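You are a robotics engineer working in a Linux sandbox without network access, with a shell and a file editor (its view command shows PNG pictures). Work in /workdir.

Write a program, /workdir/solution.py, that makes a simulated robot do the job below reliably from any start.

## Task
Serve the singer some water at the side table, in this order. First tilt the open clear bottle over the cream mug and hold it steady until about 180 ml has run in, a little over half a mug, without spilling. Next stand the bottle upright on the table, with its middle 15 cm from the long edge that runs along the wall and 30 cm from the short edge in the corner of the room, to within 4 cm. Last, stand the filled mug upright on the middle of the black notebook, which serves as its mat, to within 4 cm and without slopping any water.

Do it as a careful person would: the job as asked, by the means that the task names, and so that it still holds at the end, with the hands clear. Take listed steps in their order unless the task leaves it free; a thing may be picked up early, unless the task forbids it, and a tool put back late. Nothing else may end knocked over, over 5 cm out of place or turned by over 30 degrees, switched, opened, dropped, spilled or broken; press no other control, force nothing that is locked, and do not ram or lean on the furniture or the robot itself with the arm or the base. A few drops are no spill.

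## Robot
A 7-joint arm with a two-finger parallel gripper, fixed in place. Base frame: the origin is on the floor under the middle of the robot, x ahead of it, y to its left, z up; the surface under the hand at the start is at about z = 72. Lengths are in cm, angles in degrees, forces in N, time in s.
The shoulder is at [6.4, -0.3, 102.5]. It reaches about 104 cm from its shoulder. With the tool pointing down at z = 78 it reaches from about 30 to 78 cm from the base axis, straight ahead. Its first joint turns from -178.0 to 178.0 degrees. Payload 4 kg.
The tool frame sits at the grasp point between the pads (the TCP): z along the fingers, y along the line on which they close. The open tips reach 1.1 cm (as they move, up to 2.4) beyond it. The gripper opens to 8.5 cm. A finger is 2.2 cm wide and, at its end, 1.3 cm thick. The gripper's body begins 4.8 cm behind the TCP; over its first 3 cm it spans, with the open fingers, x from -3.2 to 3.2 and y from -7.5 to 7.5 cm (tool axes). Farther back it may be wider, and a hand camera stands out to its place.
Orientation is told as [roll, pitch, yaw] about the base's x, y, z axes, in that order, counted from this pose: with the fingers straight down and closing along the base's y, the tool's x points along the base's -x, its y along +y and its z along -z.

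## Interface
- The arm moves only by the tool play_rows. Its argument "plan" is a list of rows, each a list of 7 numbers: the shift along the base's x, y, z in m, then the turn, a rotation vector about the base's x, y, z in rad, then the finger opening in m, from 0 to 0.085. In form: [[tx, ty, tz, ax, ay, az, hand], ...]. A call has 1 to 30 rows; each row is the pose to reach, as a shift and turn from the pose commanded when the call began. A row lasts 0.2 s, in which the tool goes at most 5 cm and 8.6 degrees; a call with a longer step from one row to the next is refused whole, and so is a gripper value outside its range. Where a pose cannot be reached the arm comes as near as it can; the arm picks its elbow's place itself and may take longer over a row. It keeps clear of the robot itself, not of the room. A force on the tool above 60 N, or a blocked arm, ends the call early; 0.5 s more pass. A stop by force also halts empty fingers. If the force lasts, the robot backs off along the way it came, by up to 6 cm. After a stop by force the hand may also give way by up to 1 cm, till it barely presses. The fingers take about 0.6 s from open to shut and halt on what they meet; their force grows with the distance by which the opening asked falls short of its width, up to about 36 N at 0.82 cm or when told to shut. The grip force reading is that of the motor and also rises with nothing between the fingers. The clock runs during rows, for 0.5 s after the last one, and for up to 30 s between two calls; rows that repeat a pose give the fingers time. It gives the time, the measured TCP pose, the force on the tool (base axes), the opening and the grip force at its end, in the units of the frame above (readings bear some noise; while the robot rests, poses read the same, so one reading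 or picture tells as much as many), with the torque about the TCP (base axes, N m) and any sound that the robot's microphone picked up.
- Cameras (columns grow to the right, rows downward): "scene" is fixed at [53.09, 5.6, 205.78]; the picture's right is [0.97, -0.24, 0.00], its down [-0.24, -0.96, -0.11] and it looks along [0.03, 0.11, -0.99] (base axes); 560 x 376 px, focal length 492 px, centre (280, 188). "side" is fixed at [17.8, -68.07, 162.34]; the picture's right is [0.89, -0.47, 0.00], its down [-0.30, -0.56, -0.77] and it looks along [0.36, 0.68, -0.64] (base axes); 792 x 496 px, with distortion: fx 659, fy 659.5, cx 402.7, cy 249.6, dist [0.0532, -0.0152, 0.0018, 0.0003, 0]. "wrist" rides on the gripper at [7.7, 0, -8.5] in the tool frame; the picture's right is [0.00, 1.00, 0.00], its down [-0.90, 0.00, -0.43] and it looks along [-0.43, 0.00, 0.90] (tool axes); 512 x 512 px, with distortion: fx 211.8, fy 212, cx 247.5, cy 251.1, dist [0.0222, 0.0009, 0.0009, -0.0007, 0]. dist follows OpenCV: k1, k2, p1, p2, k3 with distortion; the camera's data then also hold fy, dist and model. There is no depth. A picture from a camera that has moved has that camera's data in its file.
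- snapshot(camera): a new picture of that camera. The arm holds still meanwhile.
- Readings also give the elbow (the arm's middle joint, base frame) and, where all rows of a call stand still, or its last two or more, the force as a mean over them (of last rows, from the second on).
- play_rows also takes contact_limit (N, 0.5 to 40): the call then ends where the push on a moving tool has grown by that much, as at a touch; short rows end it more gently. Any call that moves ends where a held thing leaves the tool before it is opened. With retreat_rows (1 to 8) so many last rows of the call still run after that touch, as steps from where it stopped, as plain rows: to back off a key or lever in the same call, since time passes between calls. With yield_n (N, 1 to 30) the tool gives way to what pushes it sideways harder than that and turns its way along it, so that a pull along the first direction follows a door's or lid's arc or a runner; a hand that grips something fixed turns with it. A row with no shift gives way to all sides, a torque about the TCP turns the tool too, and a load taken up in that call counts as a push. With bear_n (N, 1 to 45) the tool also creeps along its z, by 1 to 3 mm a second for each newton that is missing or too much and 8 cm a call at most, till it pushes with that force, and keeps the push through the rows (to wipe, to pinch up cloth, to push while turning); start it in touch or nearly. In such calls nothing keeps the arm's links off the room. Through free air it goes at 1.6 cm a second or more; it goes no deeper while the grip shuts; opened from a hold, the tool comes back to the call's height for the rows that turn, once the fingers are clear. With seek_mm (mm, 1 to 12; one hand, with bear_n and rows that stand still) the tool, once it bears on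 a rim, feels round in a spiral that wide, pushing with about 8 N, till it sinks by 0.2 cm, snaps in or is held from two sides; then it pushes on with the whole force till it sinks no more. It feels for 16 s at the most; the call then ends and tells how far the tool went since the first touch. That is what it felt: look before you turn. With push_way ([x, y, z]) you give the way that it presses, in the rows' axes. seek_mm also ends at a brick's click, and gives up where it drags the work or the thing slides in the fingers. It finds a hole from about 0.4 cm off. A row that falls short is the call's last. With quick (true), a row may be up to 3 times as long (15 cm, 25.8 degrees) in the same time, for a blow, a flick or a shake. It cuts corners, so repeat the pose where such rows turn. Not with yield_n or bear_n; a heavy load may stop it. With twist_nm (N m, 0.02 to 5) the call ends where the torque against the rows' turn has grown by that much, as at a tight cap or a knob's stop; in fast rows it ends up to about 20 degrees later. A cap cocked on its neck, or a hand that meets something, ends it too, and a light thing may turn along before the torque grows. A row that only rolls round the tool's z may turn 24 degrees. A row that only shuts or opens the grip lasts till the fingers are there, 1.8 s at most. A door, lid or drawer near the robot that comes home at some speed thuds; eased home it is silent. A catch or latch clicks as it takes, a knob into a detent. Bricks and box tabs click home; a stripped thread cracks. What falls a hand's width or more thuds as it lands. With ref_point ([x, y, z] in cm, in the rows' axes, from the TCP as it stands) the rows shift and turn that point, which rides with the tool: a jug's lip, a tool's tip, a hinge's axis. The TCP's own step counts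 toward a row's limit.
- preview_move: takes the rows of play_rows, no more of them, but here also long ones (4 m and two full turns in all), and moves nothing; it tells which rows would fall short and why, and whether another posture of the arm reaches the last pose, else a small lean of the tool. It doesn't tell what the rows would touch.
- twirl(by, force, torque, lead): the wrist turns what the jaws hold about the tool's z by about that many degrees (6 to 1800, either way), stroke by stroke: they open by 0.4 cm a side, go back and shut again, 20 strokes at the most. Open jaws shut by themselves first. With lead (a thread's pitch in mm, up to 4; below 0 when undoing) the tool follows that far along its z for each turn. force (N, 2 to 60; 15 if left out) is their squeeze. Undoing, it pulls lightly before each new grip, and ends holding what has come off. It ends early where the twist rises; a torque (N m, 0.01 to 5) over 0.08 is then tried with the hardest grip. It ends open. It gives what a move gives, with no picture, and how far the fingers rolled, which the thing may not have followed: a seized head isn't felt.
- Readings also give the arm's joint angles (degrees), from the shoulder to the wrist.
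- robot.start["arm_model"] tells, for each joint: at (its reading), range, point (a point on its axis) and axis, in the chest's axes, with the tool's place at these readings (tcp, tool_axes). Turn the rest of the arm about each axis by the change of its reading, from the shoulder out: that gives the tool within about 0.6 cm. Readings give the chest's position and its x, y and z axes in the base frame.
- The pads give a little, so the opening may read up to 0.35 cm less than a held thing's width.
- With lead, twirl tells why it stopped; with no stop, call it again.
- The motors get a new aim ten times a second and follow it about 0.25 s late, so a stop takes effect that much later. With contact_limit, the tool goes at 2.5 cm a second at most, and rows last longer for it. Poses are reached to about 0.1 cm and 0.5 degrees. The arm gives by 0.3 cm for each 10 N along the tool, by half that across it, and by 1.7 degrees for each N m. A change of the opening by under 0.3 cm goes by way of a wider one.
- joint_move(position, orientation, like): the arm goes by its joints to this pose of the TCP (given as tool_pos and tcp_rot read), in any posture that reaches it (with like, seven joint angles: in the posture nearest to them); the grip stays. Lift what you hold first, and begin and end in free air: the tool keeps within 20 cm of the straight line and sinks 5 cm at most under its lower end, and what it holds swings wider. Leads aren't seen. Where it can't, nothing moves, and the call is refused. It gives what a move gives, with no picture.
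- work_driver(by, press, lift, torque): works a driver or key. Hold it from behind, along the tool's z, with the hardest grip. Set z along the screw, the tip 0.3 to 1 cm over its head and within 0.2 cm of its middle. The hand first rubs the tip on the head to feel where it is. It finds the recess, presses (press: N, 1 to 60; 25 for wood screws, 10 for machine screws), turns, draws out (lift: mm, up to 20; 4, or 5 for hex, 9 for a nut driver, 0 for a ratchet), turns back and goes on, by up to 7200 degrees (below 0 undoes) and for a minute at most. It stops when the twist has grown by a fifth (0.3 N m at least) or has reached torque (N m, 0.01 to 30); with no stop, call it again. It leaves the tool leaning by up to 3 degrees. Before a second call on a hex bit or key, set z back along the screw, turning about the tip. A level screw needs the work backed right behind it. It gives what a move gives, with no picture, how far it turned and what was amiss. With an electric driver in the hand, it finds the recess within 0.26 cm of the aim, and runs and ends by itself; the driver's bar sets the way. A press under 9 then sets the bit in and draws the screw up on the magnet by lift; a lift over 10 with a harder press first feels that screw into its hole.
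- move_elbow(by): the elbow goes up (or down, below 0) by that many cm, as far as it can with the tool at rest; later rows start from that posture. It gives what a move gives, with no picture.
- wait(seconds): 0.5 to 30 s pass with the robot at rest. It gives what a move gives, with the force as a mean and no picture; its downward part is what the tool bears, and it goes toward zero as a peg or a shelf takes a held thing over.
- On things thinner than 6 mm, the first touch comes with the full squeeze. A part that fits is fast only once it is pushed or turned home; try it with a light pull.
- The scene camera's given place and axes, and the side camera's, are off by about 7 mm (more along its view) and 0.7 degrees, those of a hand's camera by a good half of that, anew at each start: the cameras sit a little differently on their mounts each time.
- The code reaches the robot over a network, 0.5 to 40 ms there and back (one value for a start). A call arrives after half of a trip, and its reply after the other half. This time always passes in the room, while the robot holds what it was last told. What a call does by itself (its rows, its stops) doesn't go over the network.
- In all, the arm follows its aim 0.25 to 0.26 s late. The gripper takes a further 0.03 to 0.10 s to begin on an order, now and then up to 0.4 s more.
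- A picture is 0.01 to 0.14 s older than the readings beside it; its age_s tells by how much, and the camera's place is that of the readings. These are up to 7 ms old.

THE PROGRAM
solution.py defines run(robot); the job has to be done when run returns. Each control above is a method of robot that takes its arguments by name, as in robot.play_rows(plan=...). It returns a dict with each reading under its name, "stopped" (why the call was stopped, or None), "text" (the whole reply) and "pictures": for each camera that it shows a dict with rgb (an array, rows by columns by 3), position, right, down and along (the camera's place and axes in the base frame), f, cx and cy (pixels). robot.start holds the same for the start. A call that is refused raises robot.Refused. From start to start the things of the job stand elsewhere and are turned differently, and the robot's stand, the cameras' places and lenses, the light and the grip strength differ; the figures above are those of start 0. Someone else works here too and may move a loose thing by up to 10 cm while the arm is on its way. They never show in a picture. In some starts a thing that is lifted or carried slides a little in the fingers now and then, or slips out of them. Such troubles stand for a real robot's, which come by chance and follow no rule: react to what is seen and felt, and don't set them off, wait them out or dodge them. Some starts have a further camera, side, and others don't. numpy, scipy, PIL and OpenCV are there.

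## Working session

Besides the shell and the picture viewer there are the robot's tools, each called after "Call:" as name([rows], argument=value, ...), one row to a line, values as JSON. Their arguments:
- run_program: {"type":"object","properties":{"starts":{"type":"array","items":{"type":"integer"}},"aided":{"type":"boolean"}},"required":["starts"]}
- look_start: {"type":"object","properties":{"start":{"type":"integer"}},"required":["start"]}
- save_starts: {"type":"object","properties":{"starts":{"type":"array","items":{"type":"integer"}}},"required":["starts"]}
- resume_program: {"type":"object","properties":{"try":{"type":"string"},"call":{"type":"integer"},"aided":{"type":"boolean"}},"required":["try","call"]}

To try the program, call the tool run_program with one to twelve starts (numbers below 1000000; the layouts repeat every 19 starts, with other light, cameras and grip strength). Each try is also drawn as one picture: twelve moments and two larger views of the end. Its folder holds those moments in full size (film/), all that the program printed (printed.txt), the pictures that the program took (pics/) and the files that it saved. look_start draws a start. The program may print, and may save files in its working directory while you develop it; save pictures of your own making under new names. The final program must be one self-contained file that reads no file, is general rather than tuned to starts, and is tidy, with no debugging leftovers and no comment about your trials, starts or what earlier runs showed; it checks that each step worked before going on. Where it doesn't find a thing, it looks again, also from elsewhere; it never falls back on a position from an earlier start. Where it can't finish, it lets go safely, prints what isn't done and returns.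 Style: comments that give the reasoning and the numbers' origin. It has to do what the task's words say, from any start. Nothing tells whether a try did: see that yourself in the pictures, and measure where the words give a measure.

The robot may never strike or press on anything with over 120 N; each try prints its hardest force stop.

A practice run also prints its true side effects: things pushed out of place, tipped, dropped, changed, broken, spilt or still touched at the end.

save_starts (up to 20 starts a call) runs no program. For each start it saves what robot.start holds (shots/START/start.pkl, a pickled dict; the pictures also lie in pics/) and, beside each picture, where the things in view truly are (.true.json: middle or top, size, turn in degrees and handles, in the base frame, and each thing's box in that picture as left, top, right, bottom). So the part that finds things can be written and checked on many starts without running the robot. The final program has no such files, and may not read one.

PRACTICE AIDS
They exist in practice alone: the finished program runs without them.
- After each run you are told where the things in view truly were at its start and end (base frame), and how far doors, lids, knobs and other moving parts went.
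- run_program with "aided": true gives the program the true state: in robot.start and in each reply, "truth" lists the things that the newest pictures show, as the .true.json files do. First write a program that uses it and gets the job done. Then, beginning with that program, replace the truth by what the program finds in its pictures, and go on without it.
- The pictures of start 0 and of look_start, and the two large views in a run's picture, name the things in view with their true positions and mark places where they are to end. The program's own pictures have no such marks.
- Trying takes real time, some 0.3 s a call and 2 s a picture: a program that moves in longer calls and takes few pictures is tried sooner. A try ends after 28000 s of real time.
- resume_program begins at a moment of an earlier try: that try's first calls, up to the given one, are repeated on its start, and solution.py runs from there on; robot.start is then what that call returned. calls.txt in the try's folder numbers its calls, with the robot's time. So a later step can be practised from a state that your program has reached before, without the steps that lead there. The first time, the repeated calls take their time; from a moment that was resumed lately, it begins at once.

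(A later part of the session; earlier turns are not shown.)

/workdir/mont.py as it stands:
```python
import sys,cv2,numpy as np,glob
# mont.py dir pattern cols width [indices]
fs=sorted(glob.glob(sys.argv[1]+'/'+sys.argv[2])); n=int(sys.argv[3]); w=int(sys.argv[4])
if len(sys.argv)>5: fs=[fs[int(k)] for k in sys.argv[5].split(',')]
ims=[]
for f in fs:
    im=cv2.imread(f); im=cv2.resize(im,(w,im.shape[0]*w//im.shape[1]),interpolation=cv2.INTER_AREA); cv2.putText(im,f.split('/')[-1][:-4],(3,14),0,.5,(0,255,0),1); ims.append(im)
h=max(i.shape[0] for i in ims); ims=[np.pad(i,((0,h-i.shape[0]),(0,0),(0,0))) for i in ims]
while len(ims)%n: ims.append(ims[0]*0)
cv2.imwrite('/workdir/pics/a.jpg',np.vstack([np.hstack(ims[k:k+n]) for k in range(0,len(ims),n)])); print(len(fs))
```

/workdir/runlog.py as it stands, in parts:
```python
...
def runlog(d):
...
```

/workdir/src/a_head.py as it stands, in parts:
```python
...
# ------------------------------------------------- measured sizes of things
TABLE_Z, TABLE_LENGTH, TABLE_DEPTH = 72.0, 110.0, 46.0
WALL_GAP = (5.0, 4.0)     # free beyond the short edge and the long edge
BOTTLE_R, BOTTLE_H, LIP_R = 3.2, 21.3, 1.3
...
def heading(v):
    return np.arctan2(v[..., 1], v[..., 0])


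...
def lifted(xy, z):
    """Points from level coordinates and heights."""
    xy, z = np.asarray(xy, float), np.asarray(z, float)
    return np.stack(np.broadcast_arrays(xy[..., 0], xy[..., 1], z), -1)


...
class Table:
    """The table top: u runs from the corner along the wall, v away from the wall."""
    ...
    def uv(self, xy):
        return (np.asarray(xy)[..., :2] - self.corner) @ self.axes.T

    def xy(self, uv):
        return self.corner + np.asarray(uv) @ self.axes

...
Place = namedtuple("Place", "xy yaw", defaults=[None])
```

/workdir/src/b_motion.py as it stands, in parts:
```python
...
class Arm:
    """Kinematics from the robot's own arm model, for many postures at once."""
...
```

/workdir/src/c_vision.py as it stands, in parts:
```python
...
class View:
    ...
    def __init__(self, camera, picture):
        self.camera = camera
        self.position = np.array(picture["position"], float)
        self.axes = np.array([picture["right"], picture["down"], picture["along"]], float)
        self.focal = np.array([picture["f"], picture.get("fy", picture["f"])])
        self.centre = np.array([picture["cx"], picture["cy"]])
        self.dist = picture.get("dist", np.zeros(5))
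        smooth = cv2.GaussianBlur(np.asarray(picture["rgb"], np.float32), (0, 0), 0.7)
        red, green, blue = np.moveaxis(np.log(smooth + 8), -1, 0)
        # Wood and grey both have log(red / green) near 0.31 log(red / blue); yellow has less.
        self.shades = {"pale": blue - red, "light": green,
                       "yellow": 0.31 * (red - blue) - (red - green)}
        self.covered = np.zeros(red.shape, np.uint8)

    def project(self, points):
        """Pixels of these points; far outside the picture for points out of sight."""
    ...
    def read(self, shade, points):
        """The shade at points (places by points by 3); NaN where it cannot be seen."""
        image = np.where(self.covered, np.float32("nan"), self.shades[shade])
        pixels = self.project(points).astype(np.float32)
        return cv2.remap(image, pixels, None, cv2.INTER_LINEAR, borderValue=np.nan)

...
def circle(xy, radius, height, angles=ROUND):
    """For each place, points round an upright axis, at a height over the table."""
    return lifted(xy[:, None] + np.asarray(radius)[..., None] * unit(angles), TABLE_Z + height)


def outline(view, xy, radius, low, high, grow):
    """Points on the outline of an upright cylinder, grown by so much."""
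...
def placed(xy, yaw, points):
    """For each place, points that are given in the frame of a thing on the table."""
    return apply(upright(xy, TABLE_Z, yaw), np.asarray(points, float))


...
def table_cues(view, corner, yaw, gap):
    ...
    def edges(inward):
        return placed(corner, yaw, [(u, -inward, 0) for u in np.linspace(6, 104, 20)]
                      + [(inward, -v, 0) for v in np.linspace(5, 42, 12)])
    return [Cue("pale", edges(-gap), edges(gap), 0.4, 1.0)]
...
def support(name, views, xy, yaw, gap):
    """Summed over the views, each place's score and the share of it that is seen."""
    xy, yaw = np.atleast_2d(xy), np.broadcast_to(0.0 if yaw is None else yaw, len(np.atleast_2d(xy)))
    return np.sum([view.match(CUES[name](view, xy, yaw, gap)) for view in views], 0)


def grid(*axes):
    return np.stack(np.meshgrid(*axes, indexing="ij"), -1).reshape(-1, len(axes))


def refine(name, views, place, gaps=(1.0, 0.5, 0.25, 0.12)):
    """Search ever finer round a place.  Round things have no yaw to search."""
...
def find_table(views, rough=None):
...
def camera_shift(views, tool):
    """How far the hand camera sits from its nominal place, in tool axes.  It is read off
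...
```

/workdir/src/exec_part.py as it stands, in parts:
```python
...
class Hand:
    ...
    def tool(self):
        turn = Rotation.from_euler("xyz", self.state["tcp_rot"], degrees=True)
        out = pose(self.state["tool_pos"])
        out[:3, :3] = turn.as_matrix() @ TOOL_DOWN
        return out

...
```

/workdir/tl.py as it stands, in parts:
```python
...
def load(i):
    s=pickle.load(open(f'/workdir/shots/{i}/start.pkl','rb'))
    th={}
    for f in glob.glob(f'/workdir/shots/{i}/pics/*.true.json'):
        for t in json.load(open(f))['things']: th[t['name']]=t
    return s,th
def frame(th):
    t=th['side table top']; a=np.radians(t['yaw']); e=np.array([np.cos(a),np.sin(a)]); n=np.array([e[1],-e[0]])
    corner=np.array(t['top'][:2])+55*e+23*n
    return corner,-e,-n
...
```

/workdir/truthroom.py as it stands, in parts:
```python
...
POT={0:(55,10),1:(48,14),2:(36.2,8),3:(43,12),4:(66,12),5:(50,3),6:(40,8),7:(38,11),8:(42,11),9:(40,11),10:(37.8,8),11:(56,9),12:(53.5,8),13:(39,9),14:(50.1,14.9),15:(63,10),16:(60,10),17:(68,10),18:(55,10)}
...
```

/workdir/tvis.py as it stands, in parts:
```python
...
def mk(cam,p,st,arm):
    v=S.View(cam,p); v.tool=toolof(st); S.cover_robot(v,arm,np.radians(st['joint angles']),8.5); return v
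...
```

```bash
cd /workdir && cat tl.py geo.py runlog.py tvis.py tplan.py build.sh src/spy.py src/x2.py; ls runs | head -50; cat shots/0/pics/000_scene.true.json 2>/dev/null || ls shots/0 shots/0/pics
```

```text
import pickle,json,glob,os,numpy as np
def load(i):
    s=pickle.load(open(f'/workdir/shots/{i}/start.pkl','rb'))
    th={}
    for f in glob.glob(f'/workdir/shots/{i}/pics/*.true.json'):
        for t in json.load(open(f))['things']: th[t['name']]=t
    return s,th
def frame(th):
    t=th['side table top']; a=np.radians(t['yaw']); e=np.array([np.cos(a),np.sin(a)]); n=np.array([e[1],-e[0]])
    corner=np.array(t['top'][:2])+55*e+23*n
    return corner,-e,-n
if __name__=='__main__':
  for i in range(19):
    s,th=load(i); c,U,V=frame(th)
    f=lambda p:np.round([(np.array(p[:2])-c)@U,(np.array(p[:2])-c)@V],1)
    g=c+30*U+15*V
    d=lambda p:round(float(np.hypot(p[0]-6,p[1])),0)
    hd=(th['mug']['yaw']-np.degrees(np.arctan2(th['mug']['centre'][1],th['mug']['centre'][0]-6))+180)%360-180
    print(i,th['side table top']['yaw'],'base',f([0,0]),'bot',f(th['water bottle']['centre']),d(th['water bottle']['centre']),'mug',f(th['mug']['centre']),d(th['mug']['centre']),'hd',round(hd),'nb',f(th['notebook']['centre']),d(th['notebook']['centre']),'goal',d(g), 'pot',f(th['pen pot']['centre']) if 'pen pot' in th else '')
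import numpy as np, cv2, json
from scipy.spatial.transform import Rotation as Rot
R0=np.diag([-1.,1,-1])
def toolR(rpy): return Rot.from_euler('xyz',rpy,degrees=True).as_matrix()@R0
def proj(p,P):
    P=np.atleast_2d(P)-np.array(p['position']); x=P@p['right']; y=P@p['down']; z=P@p['along']
    x=x/z;y=y/z
    if 'dist' in p:
        k1,k2,p1,p2,k3=p['dist']; r=x*x+y*y; g=1+k1*r+k2*r*r+k3*r**3
        x,y=x*g+2*p1*x*y+p2*(r+2*x*x), y*g+p1*(r+2*y*y)+2*p2*x*y
    return np.c_[p['f']*x+p['cx'],p.get('fy',p['f'])*y+p['cy']]
def ray(p,uv):
    K=np.array([[p['f'],0,p['cx']],[0,p.get('fy',p['f']),p['cy']],[0,0,1.]])
    q=cv2.undistortPoints(np.array(uv,float).reshape(-1,1,2),K,np.array(p.get('dist',np.zeros(5)),float)).reshape(-1,2)
    d=q[:,:1]*np.array(p['right'])+q[:,1:]*np.array(p['down'])+np.array(p['along'])
    return d/np.linalg.norm(d,axis=1,keepdims=True)
def pic(path):
    p=json.load(open(path.replace('.png','.json'))); p={k:(np.array(v) if isinstance(v,list) else v) for k,v in p.items()}
    p['rgb']=cv2.imread(path)[...,::-1].copy(); return p
import pickle,glob,numpy as np
from geo import pic
def runlog(d):
    log=pickle.load(open(d+'/log.pkl','rb')); fs=sorted(glob.glob(d+'/pics/*.png'))
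    start=dict(log[0][2]); start['pictures']={f.split('_')[-1][:-4]:pic(f) for f in fs if '/000_' in f}
    fs=[f for f in fs if '/000_' not in f]; out=[]; state=start
    for n,kw,r in log[1:]:
        if 'tool_pos' in r: state=r
        if n=='snapshot':
            f=fs.pop(0); assert kw['camera'] in f
            out.append(dict(cam=kw['camera'],file=f,state=state,truth=r.get('truth'),reply=r))
    return start,out,log
from runlog import *; from tl import frame; from geo import toolR
import solution as S, time, sys
np.set_printoptions(precision=2,suppress=True,linewidth=200)
def toolof(st):
    T=S.pose(st['tool_pos']); T[:3,:3]=toolR(st['tcp_rot']); return T
def mk(cam,p,st,arm):
    v=S.View(cam,p); v.tool=toolof(st); S.cover_robot(v,arm,np.radians(st['joint angles']),8.5); return v
if __name__=='__main__':
  for d in sorted(glob.glob('runs/00[56]*')):
    start,snaps,log=runlog(d); th={t['name']:t for t in start['truth']}; c,U,V=frame(th); arm=S.Arm(start); t0=time.time()
    first=[mk(k,p,start,arm) for k,p in start['pictures'].items() if k!='side']
    T0=S.find_table(first); t1=time.time()
    W=[v for v in first if v.camera=='wrist']+[mk('wrist',pic(s['file']),s['state'],arm) for s in snaps]
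    sh=S.camera_shift(W,W[-1].tool)
    for v in W: v.position+=v.tool[:3,:3]@sh
    T=S.find_table(W,T0); g=c+30*U+15*V
    out=f"{d[-2:]} sh{sh} T0 {np.linalg.norm(T0.xy(S.SPOT)-g):.1f} T {T.xy(S.SPOT)-g}"
    G=T.xy(S.grid(np.arange(0,111,1.),np.arange(0,47,1.))); G2=T.xy(S.grid(np.arange(0,111,2.),np.arange(0,47,2.)))
    for n,tn in(('mug','mug'),('bottle','water bottle'),('book','notebook'),('pot','pen pot'),('cap','lid')):
        f=S.search(n,W,G2 if n=='book' else G,3); e=np.linalg.norm(f[0][2].xy-th[tn]['centre'][:2]) if tn in th else -1
        sec=[x[0] for x in f[1:] if np.linalg.norm(x[2].xy-f[0][2].xy)>3]+[0]
        out+=f" |{n} {f[0][0]:.2f}/{f[0][1]:.1f} ({sec[0]:.2f})"+(f" e{e:.2f}" if e>=0 else '')
        if n=='mug':
            y,s=S.handle_yaw(W,f[0][2].xy); out+=f" h{np.degrees(S.wrap(y-np.radians(th['mug']['yaw']))):.0f} {s:.1f}"
    print(out,f'{t1-t0:.1f} {time.time()-t1:.1f}s')
from truthroom import *; import time,sys
np.set_printoptions(precision=0,suppress=True,linewidth=200)
D=np.degrees
for i in map(int,sys.argv[1:]) if sys.argv[1:] else range(19):
    s,room=troom(i); t=time.time(); q=np.radians(s['joint angles']); goal=room.table.xy(S.SPOT)
    try:
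        p=S.plan_grasp(room,'bottle',q); c0=p.cost[0]; r2=room.changed(bottle=None)
        p=S.plan_pour(r2,p); c1=p.cost[0]
        p=S.plan_set_down(r2,'bottle',p,goal,72); c={k:v[0] for k,v in p.choices.items()}
        az=S.heading(room.things['bottle'].xy-S.SHOULDER_XY)
        print(i,'B %.0f %.0f %.0f'%(c0,c1,p.cost[0]),'pitch,dyaw,side,turns',D([c['pitch'],S.wrap(c['yaw']-az),c['side'],c['pour_turn'],c['put_turn']]),c['pour_height'],c['put_height'],D(c['q_above']),'%.1fs'%(time.time()-t))
        r3=room.changed(bottle=S.Place(goal)); t=time.time()
        p=S.plan_grasp(r3,'mug',p.q[0]); c0=p.cost[0]; p.choices['handle']=room.things['mug'].yaw-p.choices['yaw']
        p=S.plan_set_down(r3.changed(mug=None),'mug',p,room.things['book'].xy,73.3); c={k:v[0] for k,v in p.choices.items()}
        az=S.heading(room.things['mug'].xy-S.SHOULDER_XY)
        print('   M %.0f %.0f'%(c0,p.cost[0]),'pitch,dyaw,handle,turn',D([c['pitch'],S.wrap(c['yaw']-az),S.wrap(c['handle']),c['put_turn']]),c['put_height'],c['put_bulge'],D(c['q_above']),'%.1fs'%(time.time()-t))
    except S.Trouble as e:
        import traceback; print(i,'FAIL',[f.name for f in traceback.extract_tb(e.__traceback__)])
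#!/bin/bash
cd /workdir; cat src/a_head.py src/b_motion.py src/exec_part.py src/c_vision.py ${1:-src/d_job.py} $2 > solution.py


# DEV ONLY
import pickle as _pk
_run=run
class _Spy:
    def __init__(s,r): s.r=r; s.start=r.start; s.Refused=r.Refused; s.log=[('start',{},{k:v for k,v in r.start.items() if k!='pictures'})]
    def __getattr__(s,n):
        def f(**kw):
            o=getattr(s.r,n)(**kw); s.log.append((n,kw,{k:v for k,v in o.items() if k!='pictures'})); return o
        return f
def run(robot):
    np.set_printoptions(precision=2,suppress=True,linewidth=200)
    s=_Spy(robot)
    import sys; sys.stdout=open('out.txt','w',buffering=1)
    try: _run(s)
    finally: _pk.dump(s.log,open('log.pkl','wb'))
def run(robot):
    hand=Hand(robot); arm=Arm(robot.start); th={t['name']:t for t in robot.start['truth']}
    t=th['side table top']; a=np.radians(t['yaw']); table=Table(np.array(t['top'][:2])+55*unit(a)+23*unit(a-np.pi/2),a+np.pi)
    room=Room(arm,table,{})
    for u in (27,80):
        q=plan_view(room,table.xy((u,22)),50,hand.q,heading(-table.axes[1]))
        way,cost=room.route(hand.q,q)
        for q in way: hand.take_posture(arm,q)
        r=robot.snapshot(camera='wrist'); print(len(way),round(cost),hand.state['clock'],hand.state['tool_pos'],hand.state['joint angles'])
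    print(r['text'][:100])
002_start0
003_start0
004_start1
005_start19
005_start20
005_start21
005_start22
005_start23
005_start24
005_start25
005_start26
005_start27
005_start28
006_start29
006_start30
006_start31
006_start32
006_start33
006_start34
006_start35
006_start36
006_start37
{"time_s": 0.0, "things": [{"name": "water bottle", "centre": [54.8, 6.7, 82.6], "size": [6.4, 6.4, 21.3], "yaw": -78.0, "tilt": 0, "foot_top_z": [72.0, 93.3], "box": [272, 224, 298, 250]}, {"name": "mug", "centre": [35.0, 17.3, 76.7], "size": [11.6, 7.8, 9.5], "yaw": -132.0, "tilt": 0, "foot_top_z": [72.0, 81.5], "handles": [[31.4, 13.4, 77.5]], "box": [187, 192, 222, 235]}, {"name": "side table top", "top": [59.0, 20.2, 72.0], "size": [110.0, 46.0], "yaw": 135.0}, {"name": "notebook", "centre": [86.5, -9.3, 72.6], "size": [15.5, 21.0, 1.3], "yaw": 66.0, "tilt": 0, "foot_top_z": [72.0, 73.3], "box": [370, 233, 456, 303]}]}
```

```bash
cd /workdir && cat > ov1.py <<'E'
from tvis import *; import cv2
def draw(v,p,polys,scale=1):
    im=np.ascontiguousarray(p['rgb'][...,::-1]); im=cv2.resize(im,None,fx=scale,fy=scale,interpolation=cv2.INTER_CUBIC)
    for P,col in polys:
        for x,y in v.project(P): 
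            if abs(x)<5000: cv2.circle(im,(int(round((x+.5)*scale-.5)),int(round((y+.5)*scale-.5))),1,col,-1)
    return im
def rect(T,L,D):
    return S.lifted(T.xy(np.r_[[(u,w) for u in np.arange(0,L+1,2) for w in (0,D)],[(u,w) for w in np.arange(0,D+1,2) for u in (0,L)]]),72)
if __name__=='__main__':
    d='runs/005_start19'
    start,snaps,log=runlog(d); th={t['name']:t for t in start['truth']}; c,U,V=frame(th); arm=S.Arm(start)
    P=[pic(s['file']) for s in snaps]
    W=[mk('wrist',p,s['state'],arm) for p,s in zip(P,snaps)]
    Tt=S.Table(c,S.heading(U)); T=S.find_table(W,Tt); print(Tt.uv(T.corner),np.degrees(T.yaw-Tt.yaw))
    ims=[draw(v,p,[(rect(Tt,110,46),(0,0,255)),(rect(T,110,46),(0,255,0))]) for v,p in zip(W,P)]
    cv2.imwrite('pics/a.jpg',np.hstack(ims))
E
python3 ov1.py; cat start0/pics/*.json | head -c 1500
```

```text
[-3.01 -4.95] 0.11936620731892109
{"position": [53.09, 5.6, 205.78], "right": [0.9708, -0.2399, 0.0], "down": [-0.2385, -0.965, -0.1087], "along": [0.0261, 0.1055, -0.9941], "f": 492.0, "cx": 280.0, "cy": 188.0, "age_s": 0.037}{"position": [17.8, -68.07, 162.34], "right": [0.8851, -0.4654, 0.0], "down": [-0.2968, -0.5645, -0.7702], "along": [0.3585, 0.6817, -0.6378], "f": 659.0, "cx": 402.7, "cy": 249.6, "fy": 659.5, "dist": [0.0532, -0.0152, 0.0018, 0.0003, 0], "model": "radial", "age_s": 0.034}{"position": [24.37, 32.93, 113.39], "right": [-0.0015, 1.0, 0.0017], "down": [0.9029, 0.0007, 0.4298], "along": [0.4298, 0.0022, -0.9029], "f": 211.8, "cx": 247.5, "cy": 251.1, "fy": 212.0, "dist": [0.0222, 0.0009, 0.0009, -0.0007, 0], "model": "radial", "age_s": 0.029}
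```

View /workdir/pics/a.jpg

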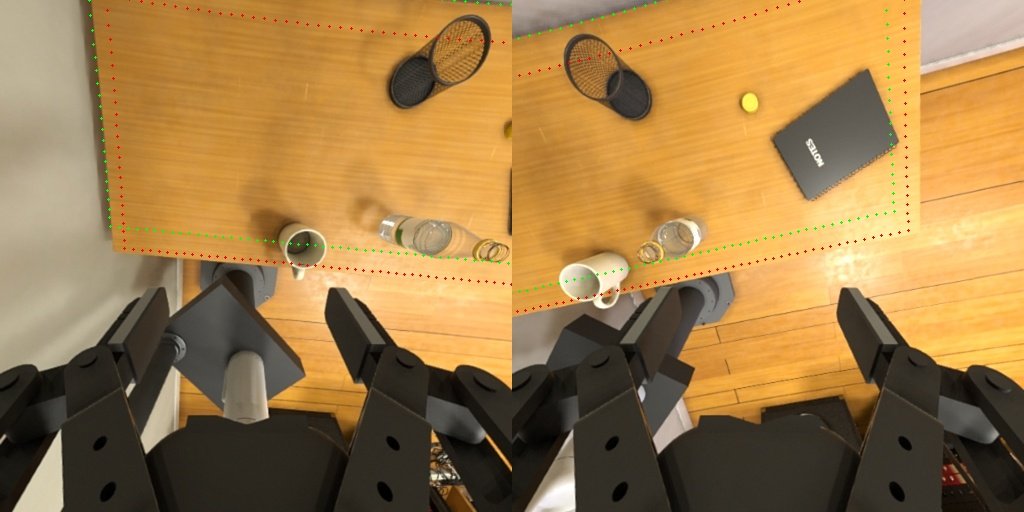

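View /workdir/start0/pics/000_side.png

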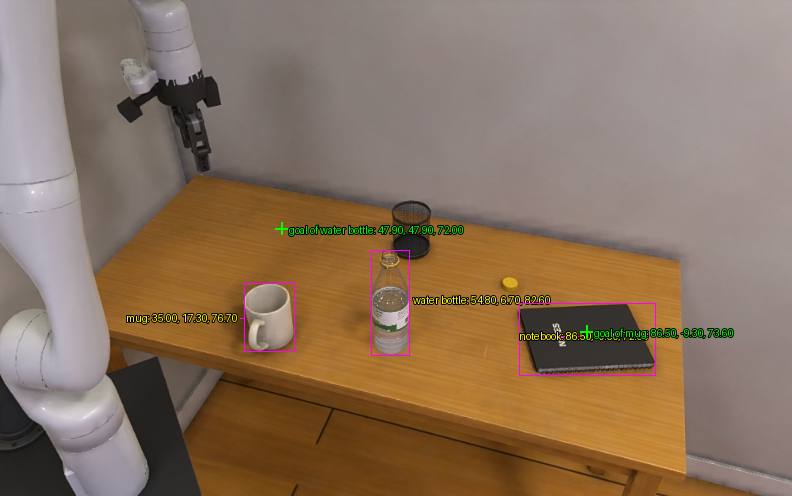

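```bash
cd /workdir
python3 - <<'E'
import re
s=open('tl.py').read()
s=s.replace("corner=np.array(t['top'][:2])+55*e+23*n","corner=np.array(t['top'][:2])+57.4*e+26.7*n")
open('tl.py','w').write(s)
E
cat truthroom.py
cat > edges.py <<'E'
from tvis import *; import cv2
res=[]
for d in sorted(glob.glob('runs/00[56]*')):
    start,snaps,log=runlog(d); th={t['name']:t for t in start['truth']}; c,U,V=frame(th); arm=S.Arm(start); T=S.Table(c,S.heading(U))
    W=[mk('wrist',start['pictures']['wrist'],start,arm)]+[mk('wrist',pic(s['file']),s['state'],arm) for s in snaps]
    A=[mk(k,p,start,arm) for k,p in start['pictures'].items() if k!='wrist']
    row=[]
    for views in (W,A[:1],A[1:]):
      for axis,at,sgn,rng in((1,0,1,(6,105)),(0,0,1,(4,48)),(1,51,-1,(8,105)),(0,115,-1,(4,48))):
        offs=np.arange(-4,4,0.1); t=np.linspace(*rng,60)
        def pts(g):
            uv=np.zeros((len(offs),len(t),2)); uv[...,axis]=(at+offs+g)[:,None]; uv[...,1-axis]=t; return S.lifted(T.xy(uv),72)
        sc=0
        for v in views:
            if sgn>0: st=v.read('pale',pts(-.25))-v.read('pale',pts(.25)); sc=sc+np.nansum(st,1)
            else:
                for sh in('pale','light'):
                    st=v.read(sh,pts(-.25))-v.read(sh,pts(.25)); sc=sc+np.nansum(np.minimum(np.abs(st),.3),1)
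        row.append(at+offs[np.argmax(sc)] if np.max(sc)>0 else np.nan)
    res.append(row); print(d[-2:],np.array(row))
print(np.nanmedian(res,0))
E
python3 edges.py
```

```text
from tl import *
import solution as S
POT={0:(55,10),1:(48,14),2:(36.2,8),3:(43,12),4:(66,12),5:(50,3),6:(40,8),7:(38,11),8:(42,11),9:(40,11),10:(37.8,8),11:(56,9),12:(53.5,8),13:(39,9),14:(50.1,14.9),15:(63,10),16:(60,10),17:(68,10),18:(55,10)}
def troom(i):
    s,th=load(i); c,U,V=frame(th); T=S.Table(c,np.arctan2(U[1],U[0]))
    P=lambda n:S.Place(np.array(th[n]['centre'][:2]),np.radians(th[n]['yaw']))
    return s,S.Room(S.Arm(s),T,dict(bottle=P('water bottle'),mug=P('mug'),book=P('notebook'),pot=S.Place(T.xy(POT[i%19]))))
19 [ -1.3  -0.5  51.  115.2  -1.7  -2.3  53.4 113.5  -0.4  -1.2  51.5 113.5]
20 [ -0.8  -0.2  51.1 114.9  -4.   -3.1  48.5 115.1  -2.4  -0.1  49.8 115.2]
21 [ -0.5  -0.6  51.3 114.1  -1.5   2.8  50.6 115.7  -1.9   0.   50.8 114.2]
22 [ -1.3  -0.2  51.6 115.    0.4  -2.4  52.3 112.4  -1.7   0.9  51.5 116.1]
23 [  0.2  -0.1  52.  114.3   0.2  -0.4  54.  114.8   0.1  -1.2  52.6 114.1]
24 [ -0.4  -0.8  52.  115.1  -1.6  -1.4  50.1 114.9  -1.1  -0.8  51.9 113.9]
25 [ -0.9  -1.3  52.2 114.7  -2.    0.7  50.8 117.5  -1.1  -0.8  51.7 114.1]
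26 [ -1.9  -0.7  50.7 115.2   3.7  -0.1  54.4 114.3  -0.4   0.   52.  115.1]
27 [ -0.5  -1.5  51.1 114.6   0.9   2.7  52.7 116.6  -1.   -0.2  51.4 115.2]
28 [ -0.8  -0.2  51.3 115.3   1.5  -1.6  53.4 113.   -1.3   0.8  50.9 115.5]
29 [ -0.3   0.1  51.1 114.4  -0.1  -1.1  52.7 113.   -0.4   0.5  51.6 114.9]
30 [ -1.4  -0.5  51.5 115.6  -1.1  -0.7  50.9 114.   -1.6   1.4  51.2 115.5]
31 [ -0.4  -0.2  51.3 114.9   1.4   0.3  52.7 114.5  -1.8  -1.3  50.4 114.1]
32 [ -1.3  -1.1  51.3 116.3  -1.5   0.7  50.8 115.8  -0.1  -1.7  51.8 113.9]
33 [ -1.6  -0.5  51.  115.1  -3.2  -1.9  53.1 115.5  -0.2   0.   52.1 115.4]
34 [ -1.5  -0.8  51.2 115.5  -0.1   1.8  52.  115.3  -1.3  -0.2  50.8 114.4]
35 [ -1.6  -1.2  51.6 115.1  -0.8  -2.1  51.6 116.3  -2.2  -0.3  49.9 114.7]
36 [ -1.4  -2.   51.8 115.   -0.9  -1.6  51.4 114.4  -1.5  -1.9  51.5 112.6]
37 [ -0.5   0.1  51.1 115.   -2.3  -1.5  49.9 116.9   0.   -0.4  52.4 114.4]
[ -0.9  -0.5  51.3 115.   -0.9  -1.1  52.  114.9  -1.1  -0.2  51.5 114.4]
```

Call:
look_start(start=10)

```text
clock: 0.0
tool_pos: [49.85, -8.42, 105.47]
tcp_rot: [0.0, 0.0, 0.0]
force: [0.5, 0.3, 0.9]
ft_torque: [0.02, 0.0, 0.02]
grip_width: 8.53
grip_force: 0.1
joint angles: [7.1, 19.7, 26.2, 82.3, -8.7, 80.0, -160.6]
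elbow: [20.46, 1.44, 141.81]
chest position: [-0.01, -0.0, 102.49]
chest axes: [[1.0, 0.0004, 0.0], [-0.0004, 1.0, 0.0], [0.0, 0.0, 1.0]]
pictures: runs/007_start10/pics/000_scene.png, runs/007_start10/pics/000_wrist.png, runs/007_start10/pics/000_side.png
```

View /workdir/runs/007_start10/pics/000_side.png

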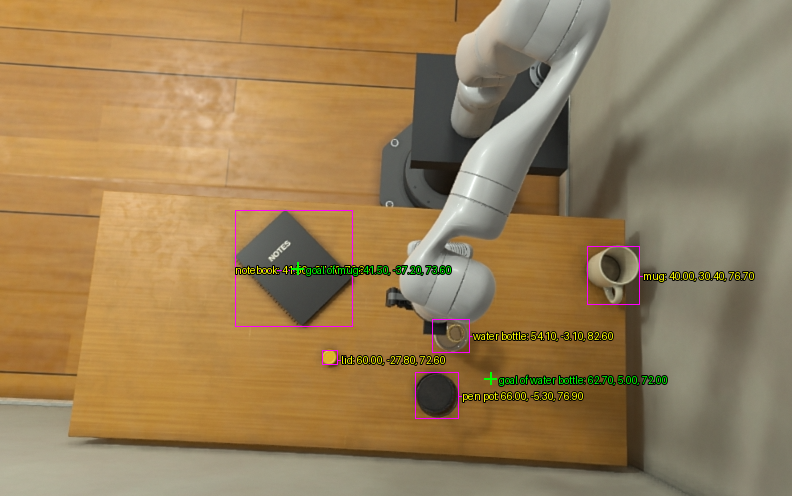

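```bash
cd /workdir && python3 -c "
from tl import *
s,th=load(10); c,U,V=frame(th); print(th['side table top'], c+30*U+15*V, th['mug'])"
```

```text
{'name': 'side table top', 'top': [51.0, -22.5, 72.0], 'size': [110.0, 46.0], 'yaw': 90.0} [62.7  4.9] {'name': 'mug', 'centre': [40.0, 30.4, 76.7], 'size': [11.6, 7.8, 9.5], 'yaw': 5.0, 'tilt': 0, 'foot_top_z': [72.0, 81.5], 'handles': [[45.3, 30.8, 77.5]], 'box': [156, 150, 187, 181]}
```

```bash
cd /workdir
sed -i 's/72.0, 110.0, 46.0/72.0, 115.5, 52.3/; s/WALL_GAP = (5.0, 4.0) /WALL_GAP = (3.0, 0.5) /' src/a_head.py
sed -i 's/np.linspace(6, 104, 20)/np.linspace(6, 110, 20)/; s/np.linspace(5, 42, 12)/np.linspace(5, 48, 12)/' src/c_vision.py
cat >> tl.py <<'E'
def tplaces(truth):
    th={t['name']:t for t in truth} if isinstance(truth,list) else truth; out={}
    for n,tn in(('mug','mug'),('bottle','water bottle'),('book','notebook'),('pot','pen pot'),('cap','lid')):
        if tn in th:
            xy=np.array(th[tn]['centre'][:2]); a=np.radians(th[tn].get('yaw',0))
            if n=='mug': xy=xy-1.9*np.array([np.cos(a),np.sin(a)])
            out[n]=(xy,a if n in('mug','book') else None)
    return out
E
python3 - <<'E'
s=open('tvis.py').read()
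s=s.replace("from tl import frame","from tl import frame,tplaces")
s=s.replace("np.arange(0,111,1.),np.arange(0,47,1.)","np.arange(0,116,1.),np.arange(0,53,1.)").replace("np.arange(0,111,2.),np.arange(0,47,2.)","np.arange(0,116,2.),np.arange(0,53,2.)")
s=s.replace("f[0][2].xy-th[tn]['centre'][:2]","f[0][2].xy-tplaces(th)[n][0]")
open('tvis.py','w').write(s)
s=open('truthroom.py').read()
s=s.replace("T=S.Table(c,","T=S.Table(c-.5*U-.9*V,").replace("T.xy(POT[i%19])","T.xy(np.add(POT[i%19],(2.9,4.6)))").replace("mug=P('mug')","mug=S.Place(*tplaces(th)['mug'])")
open('truthroom.py','w').write(s)
E
./build.sh; python3 tvis.py
```

```text
19 sh[-0.34 -0.01  0.55] T0 2.2 T [0.31 0.44] |mug 2.14/3.0 (0.89) e0.04 h0 1.5 |bottle 1.70/3.0 (0.95) e0.36 |book 1.01/1.1 (0.70) e0.42 |pot 2.16/3.0 (0.44) e0.10 |cap 1.57/2.1 (0.44) 1.9 10.3s
20 sh[-0.16  0.35  0.12] T0 5.2 T [ 0.76 -0.32] |mug 1.85/3.0 (1.02) e0.11 h-2 1.5 |bottle 1.57/2.7 (0.95) e0.11 |book 1.68/1.9 (1.11) e0.11 |pot 1.80/2.5 (0.82) |cap 2.32/3.0 (0.50) 1.4 8.7s
21 sh[ 0.18  0.46 -0.1 ] T0 3.2 T [0.01 0.4 ] |mug 1.19/1.7 (1.03) e0.21 h-1 0.6 |bottle 1.64/2.3 (0.67) e0.21 |book 1.90/2.1 (1.16) e0.05 |pot 1.21/2.4 (0.59) e0.34 |cap 2.39/3.0 (0.41) e0.30 1.4 8.1s
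22 sh[-0.34 -0.01  0.69] T0 2.3 T [0.43 0.09] |mug 1.74/2.2 (0.80) e0.35 h-2 1.7 |bottle 1.18/2.2 (0.93) e0.14 |book 1.36/1.5 (0.83) e0.52 |pot 1.88/2.6 (0.50) |cap 1.61/2.0 (0.32) 1.1 8.5s
23 sh[0.28 0.03 0.34] T0 1.4 T [-0.08 -0.  ] |mug 1.65/2.3 (0.49) e0.37 h1 1.1 |bottle 1.08/1.8 (0.77) e52.91 |book 0.79/1.0 (0.50) e0.85 |pot 1.29/1.8 (0.32) |cap 1.00/2.0 (0.82) 1.2 8.6s
24 sh[ 0.21 -0.1   0.89] T0 2.4 T [ 0.19 -0.  ] |mug 1.72/2.2 (1.13) e0.23 h-2 1.5 |bottle 1.70/3.0 (0.91) e0.28 |book 1.66/1.8 (0.00) e0.50 |pot 1.04/1.3 (0.73) |cap 1.55/2.0 (0.52) 1.2 8.9s
25 sh[0.2  0.21 1.23] T0 1.8 T [-0.09 -0.01] |mug 1.36/1.7 (0.89) e0.32 h0 1.4 |bottle 1.15/1.5 (0.89) e0.09 |book 1.79/2.0 (0.00) e0.56 |pot 1.35/1.8 (0.52) |cap 1.62/2.0 (0.42) 1.2 8.0s
26 sh[-0.53  0.14  0.6 ] T0 3.6 T [0.38 0.82] |mug 0.91/3.0 (0.80) e32.07 h-25 0.6 |bottle 1.82/2.5 (0.86) e0.22 |book 2.35/2.6 (0.00) e0.64 |pot 1.60/2.3 (0.73) |cap 1.67/2.0 (0.45) 1.0 7.8s
27 sh[ 0.07 -0.01  0.08] T0 0.8 T [-0.01  1.36] |mug 1.27/2.0 (0.68) e0.16 h-2 1.3 |bottle 1.07/1.6 (0.55) e0.17 |book 1.68/1.8 (0.91) e0.18 |pot 1.39/1.8 (0.46) |cap 1.61/2.0 (0.41) 1.2 8.1s
28 sh[-0.06 -0.31  0.35] T0 0.9 T [0.16 0.28] |mug 1.42/2.0 (1.10) e0.25 h-1 1.2 |bottle 1.81/3.0 (0.83) e0.24 |book 2.32/2.7 (1.27) e0.48 |pot 1.67/2.3 (0.69) |cap 1.53/3.0 (0.63) 1.3 9.4s
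29 sh[ 0.06 -0.15 -0.22] T0 0.4 T [-0.15  0.48] |mug 1.13/2.6 (1.02) e37.44 h-11 0.5 |bottle 1.51/2.1 (0.60) e0.19 |book 2.27/2.5 (1.24) e0.58 |pot 1.60/2.3 (0.75) e0.25 |cap 2.43/3.0 (0.42) 1.4 9.6s
30 sh[-0.16  0.15  0.9 ] T0 1.4 T [ 0.53 -0.15] |mug 1.21/1.6 (0.93) e0.34 h166 0.6 |bottle 1.52/2.0 (0.80) e0.33 |book 1.45/1.8 (0.93) e0.15 |pot 1.24/2.1 (0.68) |cap 0.81/1.0 (0.44) 1.5 8.9s
31 sh[-0.18 -0.04  0.25] T0 0.3 T [0.09 0.03] |mug 2.16/2.7 (0.96) e0.25 h0 1.9 |bottle 1.69/3.0 (0.91) e0.10 |book 1.54/1.6 (0.79) e0.52 |pot 2.08/2.8 (0.55) e0.20 |cap 1.95/2.6 (0.31) 1.5 9.8s
32 sh[-0.05 -0.31  1.26] T0 2.0 T [0.43 0.41] |mug 1.30/2.0 (0.99) e0.14 h0 1.4 |bottle 1.73/2.6 (0.82) e0.27 |book 1.60/1.8 (0.83) e0.29 |pot 1.64/2.1 (0.65) |cap 2.03/2.5 (0.46) 1.6 9.8s
33 sh[-0.36  0.36  0.83] T0 2.9 T [0.18 0.33] |mug 1.77/2.2 (0.77) e0.14 h2 1.5 |bottle 0.89/1.6 (0.84) e0.22 |book 1.30/1.6 (0.83) e0.27 |pot 2.03/3.0 (0.54) |cap 2.13/2.9 (0.49) 1.4 10.1s
34 sh[-0.51  0.    0.75] T0 0.9 T [-0.07  0.38] |mug 1.14/1.9 (0.72) e0.23 h-1 1.0 |bottle 1.15/1.4 (0.59) e0.30 |book 0.97/1.2 (0.60) e0.34 |pot 1.36/1.8 (0.44) |cap 0.75/1.0 (0.56) 1.6 8.8s
35 sh[-0.56  0.15  1.13] T0 1.7 T [0.05 0.42] |mug 1.80/3.0 (0.74) e0.20 h3 1.5 |bottle 1.28/1.6 (1.02) e0.18 |book 1.35/1.5 (0.83) e0.57 |pot 1.87/2.4 (0.51) |cap 0.89/1.1 (0.23) 1.3 10.3s
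36 sh[-0.45  0.    1.36] T0 1.6 T [-0.48  0.55] |mug 1.38/2.0 (1.16) e0.37 h3 1.4 |bottle 1.90/3.0 (0.84) e0.08 |book 1.33/1.6 (0.98) e0.74 |pot 1.50/3.0 (0.43) e0.73 |cap 1.61/2.0 (0.34) 1.5 8.9s
37 sh[-0.05 -0.39  0.12] T0 3.1 T [0.28 0.45] |mug 1.97/3.0 (1.00) e0.16 h1 1.4 |bottle 1.59/2.4 (1.11) e0.39 |book 1.14/1.3 (0.68) e0.25 |pot 1.50/2.0 (0.60) |cap 0.91/1.0 (0.61) 1.3 9.8s
```

```bash
cd /workdir && python3 - <<'E'
import cv2,glob,numpy as np
rows=[]
for n in (26,29,23):
    d=glob.glob(f'runs/00[56]_start{n}')[0]; fs=sorted(glob.glob(d+'/pics/*wrist.png'))
    rows.append(np.hstack([cv2.imread(f)[:340] for f in fs]))
cv2.imwrite('pics/a.jpg',np.vstack(rows))
E
```

```text
(no output)
```

View /workdir/pics/a.jpg

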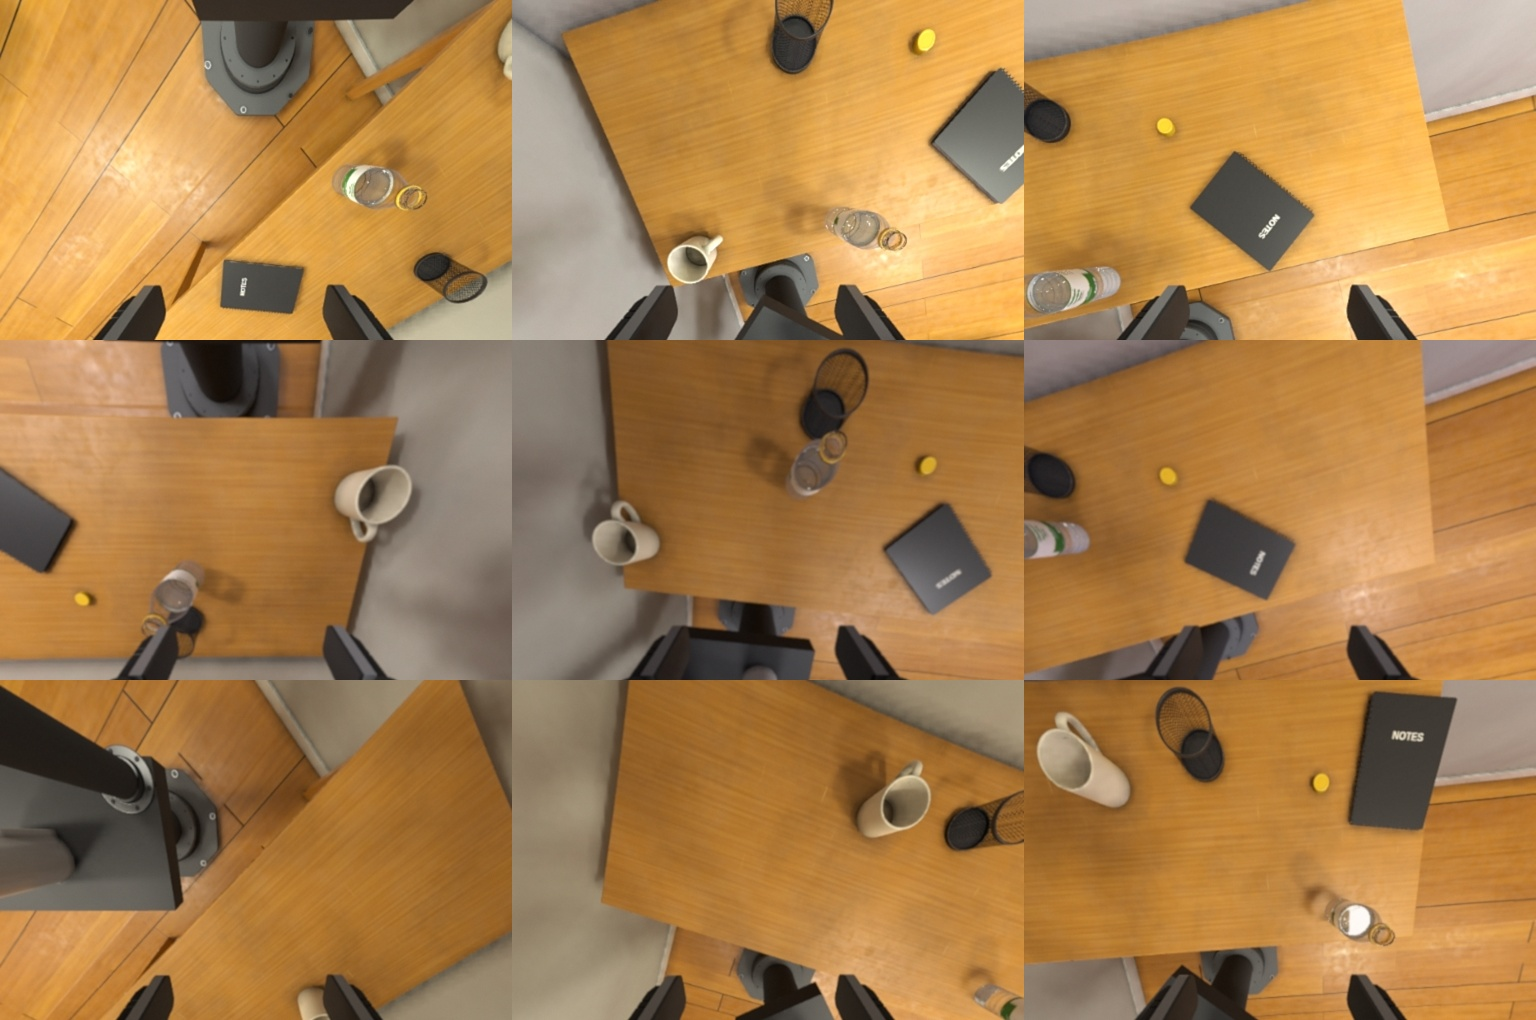

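```bash
cd /workdir && cat > shades.py <<'E'
from tvis import *
acc={}
for d in sorted(glob.glob('runs/00[56]*')):
    start,snaps,log=runlog(d); th={t['name']:t for t in start['truth']}; c,U,V=frame(th); arm=S.Arm(start); T=S.Table(c,S.heading(U)); tp=tplaces(th)
    W=[mk('wrist',pic(s['file']),s['state'],arm) for s in snaps]+[mk(k,p,start,arm) for k,p in start['pictures'].items() if k!='wrist']
    for v in W:
        G=S.lifted(T.xy(S.grid(np.arange(3,112,3.),np.arange(3,50,3.))),72)[None]
        wood={s:np.nanmedian(v.read(s,G)) for s in v.shades}
        m=tp['mug'][0][None]; b=tp['bottle'][0][None]
        P={'wood':G,'wall':S.lifted(T.xy([(-8,k) for k in range(5,45,4)]+[(k,-8) for k in range(5,105,8)]),72)[None],
           'mug_in':S.outline(v,m,3.9,0,9.5,-.8),'mug_rim':S.circle(m,3.68,9.5),'mug_out':S.outline(v,m,3.9,0,9.5,.8),'bot_in':S.outline(v,b,3.1,0,11.2,-.7),'ring':S.circle(b,1.5,19.1),
           'book':S.placed(tp['book'][0][None],np.array([tp['book'][1]]),S.lifted(S.grid(np.arange(-6,7,2.),np.arange(-8,9,2.)),1.3))}
        for k,p in P.items():
            for s in v.shades:
                x=v.read(s,p)-wood[s]; acc.setdefault((v.camera=='wrist',k,s),[]).extend(x[np.isfinite(x)])
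        acc.setdefault((v.camera=='wrist','level','pale'),[]).append(wood['pale'])
        acc.setdefault((v.camera=='wrist','p25-level','pale'),[]).append(np.percentile(v.shades['pale'][v.covered==0],20)-wood['pale'])
for k in dict.fromkeys(k[1] for k in acc):
    print(k.ljust(9),*[f"{s[0]}{np.percentile(acc[True,k,s],[5,25,50,75,95])}" for s in('pale','light','yellow') if (True,k,s) in acc])
E
python3 shades.py 2>&1 | grep -v Warn
```

```text
wood      p[-0.13 -0.06  0.    0.17  0.93] l[-0.48 -0.11  0.    0.11  0.27] y[-0.03 -0.01  0.    0.01  0.02]
wall      p[0.79 0.82 0.83 0.87 0.9 ] l[0.05 0.11 0.15 0.19 0.25] y[-0.03 -0.01  0.    0.02  0.03]
mug_in    p[0.42 0.6  0.68 0.76 0.85] l[-0.36 -0.1   0.11  0.3   0.41] y[-0.03 -0.02  0.    0.02  0.04]
mug_rim   p[0.44 0.67 0.74 0.79 0.87] l[-0.18  0.08  0.28  0.37  0.46] y[-0.02  0.    0.01  0.02  0.03]
mug_out   p[-0.12 -0.07  0.    0.26  0.72] l[-0.59 -0.3  -0.15 -0.01  0.25] y[-0.05 -0.03 -0.01 -0.    0.02]
bot_in    p[0.35 0.58 0.68 0.76 0.91] l[-0.25 -0.12 -0.02  0.09  0.34] y[-0.06 -0.04 -0.02 -0.01  0.03]
ring      p[0.05 0.23 0.32 0.45 0.66] l[-0.27 -0.15 -0.04  0.07  0.22] y[-0.06 -0.04 -0.02  0.01  0.05]
book      p[0.92 0.94 0.96 0.98 1.01] l[-0.7  -0.58 -0.42 -0.19  0.13] y[-0.01 -0.    0.01  0.02  0.03]
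level     p[-1.09 -1.07 -1.03 -0.97 -0.9 ]
p25-level p[-0.08 -0.07 -0.07 -0.06 -0.05]
```

```bash
cd /workdir && cat > ring.py <<'E'
from tvis import *; import cv2
tiles=[]; prof={}
for d in sorted(glob.glob('runs/00[56]*')):
    start,snaps,log=runlog(d); th={t['name']:t for t in start['truth']}; arm=S.Arm(start); tp=tplaces(th)
    P=[pic(s['file']) for s in snaps]; W=[mk('wrist',p,s['state'],arm) for p,s in zip(P,snaps)]
    for v,p in zip(W,P):
        x,y=v.project(S.lifted(tp['bottle'][0],72+18))
        if 36<x<476 and 36<y<300:
            x,y=int(x),int(y); a=p['rgb'][y-32:y+32,x-32:x+32,::-1]; ye=np.clip(128+v.shades['yellow'][y-32:y+32,x-32:x+32]*600,0,255).astype(np.uint8)
            tiles.append(cv2.resize(np.vstack([a,np.dstack([ye]*3)]),None,fx=2.5,fy=2.5,interpolation=cv2.INTER_CUBIC))
print(len(tiles)); cv2.imwrite('pics/a.jpg',np.vstack([np.hstack(tiles[:8]),np.hstack(tiles[8:16])]))
E
python3 ring.py; ls runs/004_start1/pics | head -40
```

```text
27
000_scene.json
000_scene.png
000_side.json
000_side.png
000_wrist.json
000_wrist.png
005_wrist.json
005_wrist.png
007_wrist.json
007_wrist.png
009_wrist.json
009_wrist.png
013_wrist.json
013_wrist.png
014_scene.json
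014_scene.png
020_wrist.json
020_wrist.png
024_wrist.json
024_wrist.png
025_scene.json
025_scene.png
037_wrist.json
037_wrist.png
038_scene.json
038_scene.png
059_wrist.json
059_wrist.png
060_scene.json
060_scene.png
069_wrist.json
069_wrist.png
070_scene.json
070_scene.png
079_wrist.json
079_wrist.png
080_scene.json
080_scene.png
093_wrist.json
093_wrist.png
```

View /workdir/pics/a.jpg

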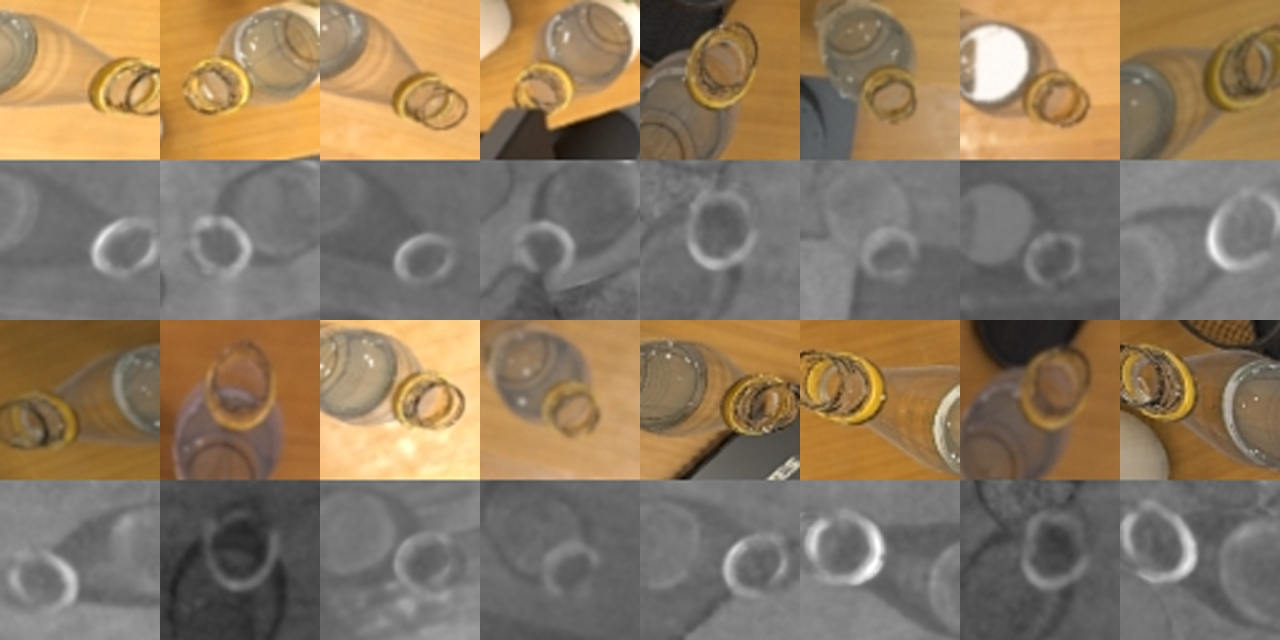

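```bash
cd /workdir && python3 - <<'E'
s=open('src/c_vision.py').read()
s=s.replace('''        # Wood and grey both have log(red / green) near 0.31 log(red / blue); yellow has less.
        self.shades = {"pale": blue - red, "light": green,
''','''        # The wooden table and floor fill over a fifth of any picture, which gives the wood's
        # shade.  Cream lies 0.7 over it.  The greyer walls are cut off to count as no paler.
        pale = np.minimum(blue - red, np.percentile(blue - red, 15) + 0.72)
        # Wood and grey both have log(red / green) near 0.31 log(red / blue); yellow has less.
        self.shades = {"pale": pale, "light": green,
''')
open('src/c_vision.py','w').write(s)
E
./build.sh; cat > scan.py <<'E'
from tvis import *
D=[]
for d in sorted(glob.glob('runs/00[56]*')):
    start,snaps,log=runlog(d); arm=S.Arm(start); tp=tplaces(start['truth'])
    W=[mk('wrist',start['pictures']['wrist'],start,arm)]+[mk('wrist',pic(s['file']),s['state'],arm) for s in snaps]
    sh=S.camera_shift(W,W[-1].tool)
    for v in W: v.position+=v.tool[:3,:3]@(sh*[1,1,0.5])
    D.append((W,tp))
def ev(n):
    r=[]
    for W,tp in D:
        for v in W:
            p=S.refine(n,[v],S.Place(*tp[n]),(0.25,0.12)); sc,se=S.support(n,[v],*p,0.4)[:,0]
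            if se>.8: r.append(sc/se)
    return np.mean(r)
for r in (1.35,1.5,1.65):
    row=[]
    for z in (18.6,18.9,19.2,19.5,19.8): S.NECK_RING=(r,z); row.append(ev('bottle'))
    print(r,np.round(row,3))
for r in (3.5,3.6,3.7,3.8): S.MUG_RIM_R=r; print(r,round(ev('mug'),3))
E
python3 scan.py
```

```text
1.35 [0.48 0.52 0.58 0.62 0.64]
1.5 [0.48 0.52 0.6  0.64 0.66]
1.65 [0.46 0.49 0.55 0.6  0.61]
3.5 0.536
3.6 0.635
3.7 0.71
3.8 0.727
```

```bash
cd /workdir && python3 - <<'E'
s=open('scan.py').read()
s=s[:s.index('for r in (1.35')]+'''
for r in (1.35,1.45,1.55):
    row=[]
    for z in (19.5,19.7,19.9,20.1,20.4): S.NECK_RING=(r,z); row.append(ev('bottle'))
    print(r,np.round(row,3))
S.NECK_RING=(1.45,19.8)
for z in (10,10.6,11.2,11.8,12.4): S.LABEL_TOP=z; print('label',z,round(ev('bottle'),3))
for r in (3.7,3.75,3.8,3.85,3.9): S.MUG_RIM_R=r; print(r,round(ev('mug'),3))
'''
open('scan.py','w').write(s)
E
python3 scan.py; python3 mont.py runs/004_start1 wrist 4 400 1,2,3,4,5,6,7,8
```

```text
1.35 [0.62 0.63 0.64 0.64 0.63]
1.45 [0.64 0.65 0.66 0.66 0.64]
1.55 [0.63 0.65 0.65 0.64 0.62]
label 10 0.569
label 10.6 0.627
label 11.2 0.656
label 11.8 0.661
label 12.4 0.637
3.7 0.71
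3.75 0.724
3.8 0.727
3.85 0.722
3.9 0.707Traceback (most recent call last):
  File "/workdir/mont.py", line 4, in <module>
    if len(sys.argv)>5: fs=[fs[int(k)] for k in sys.argv[5].split(',')]
                            ~~^^^^^^^^
IndexError: list index out of range
```

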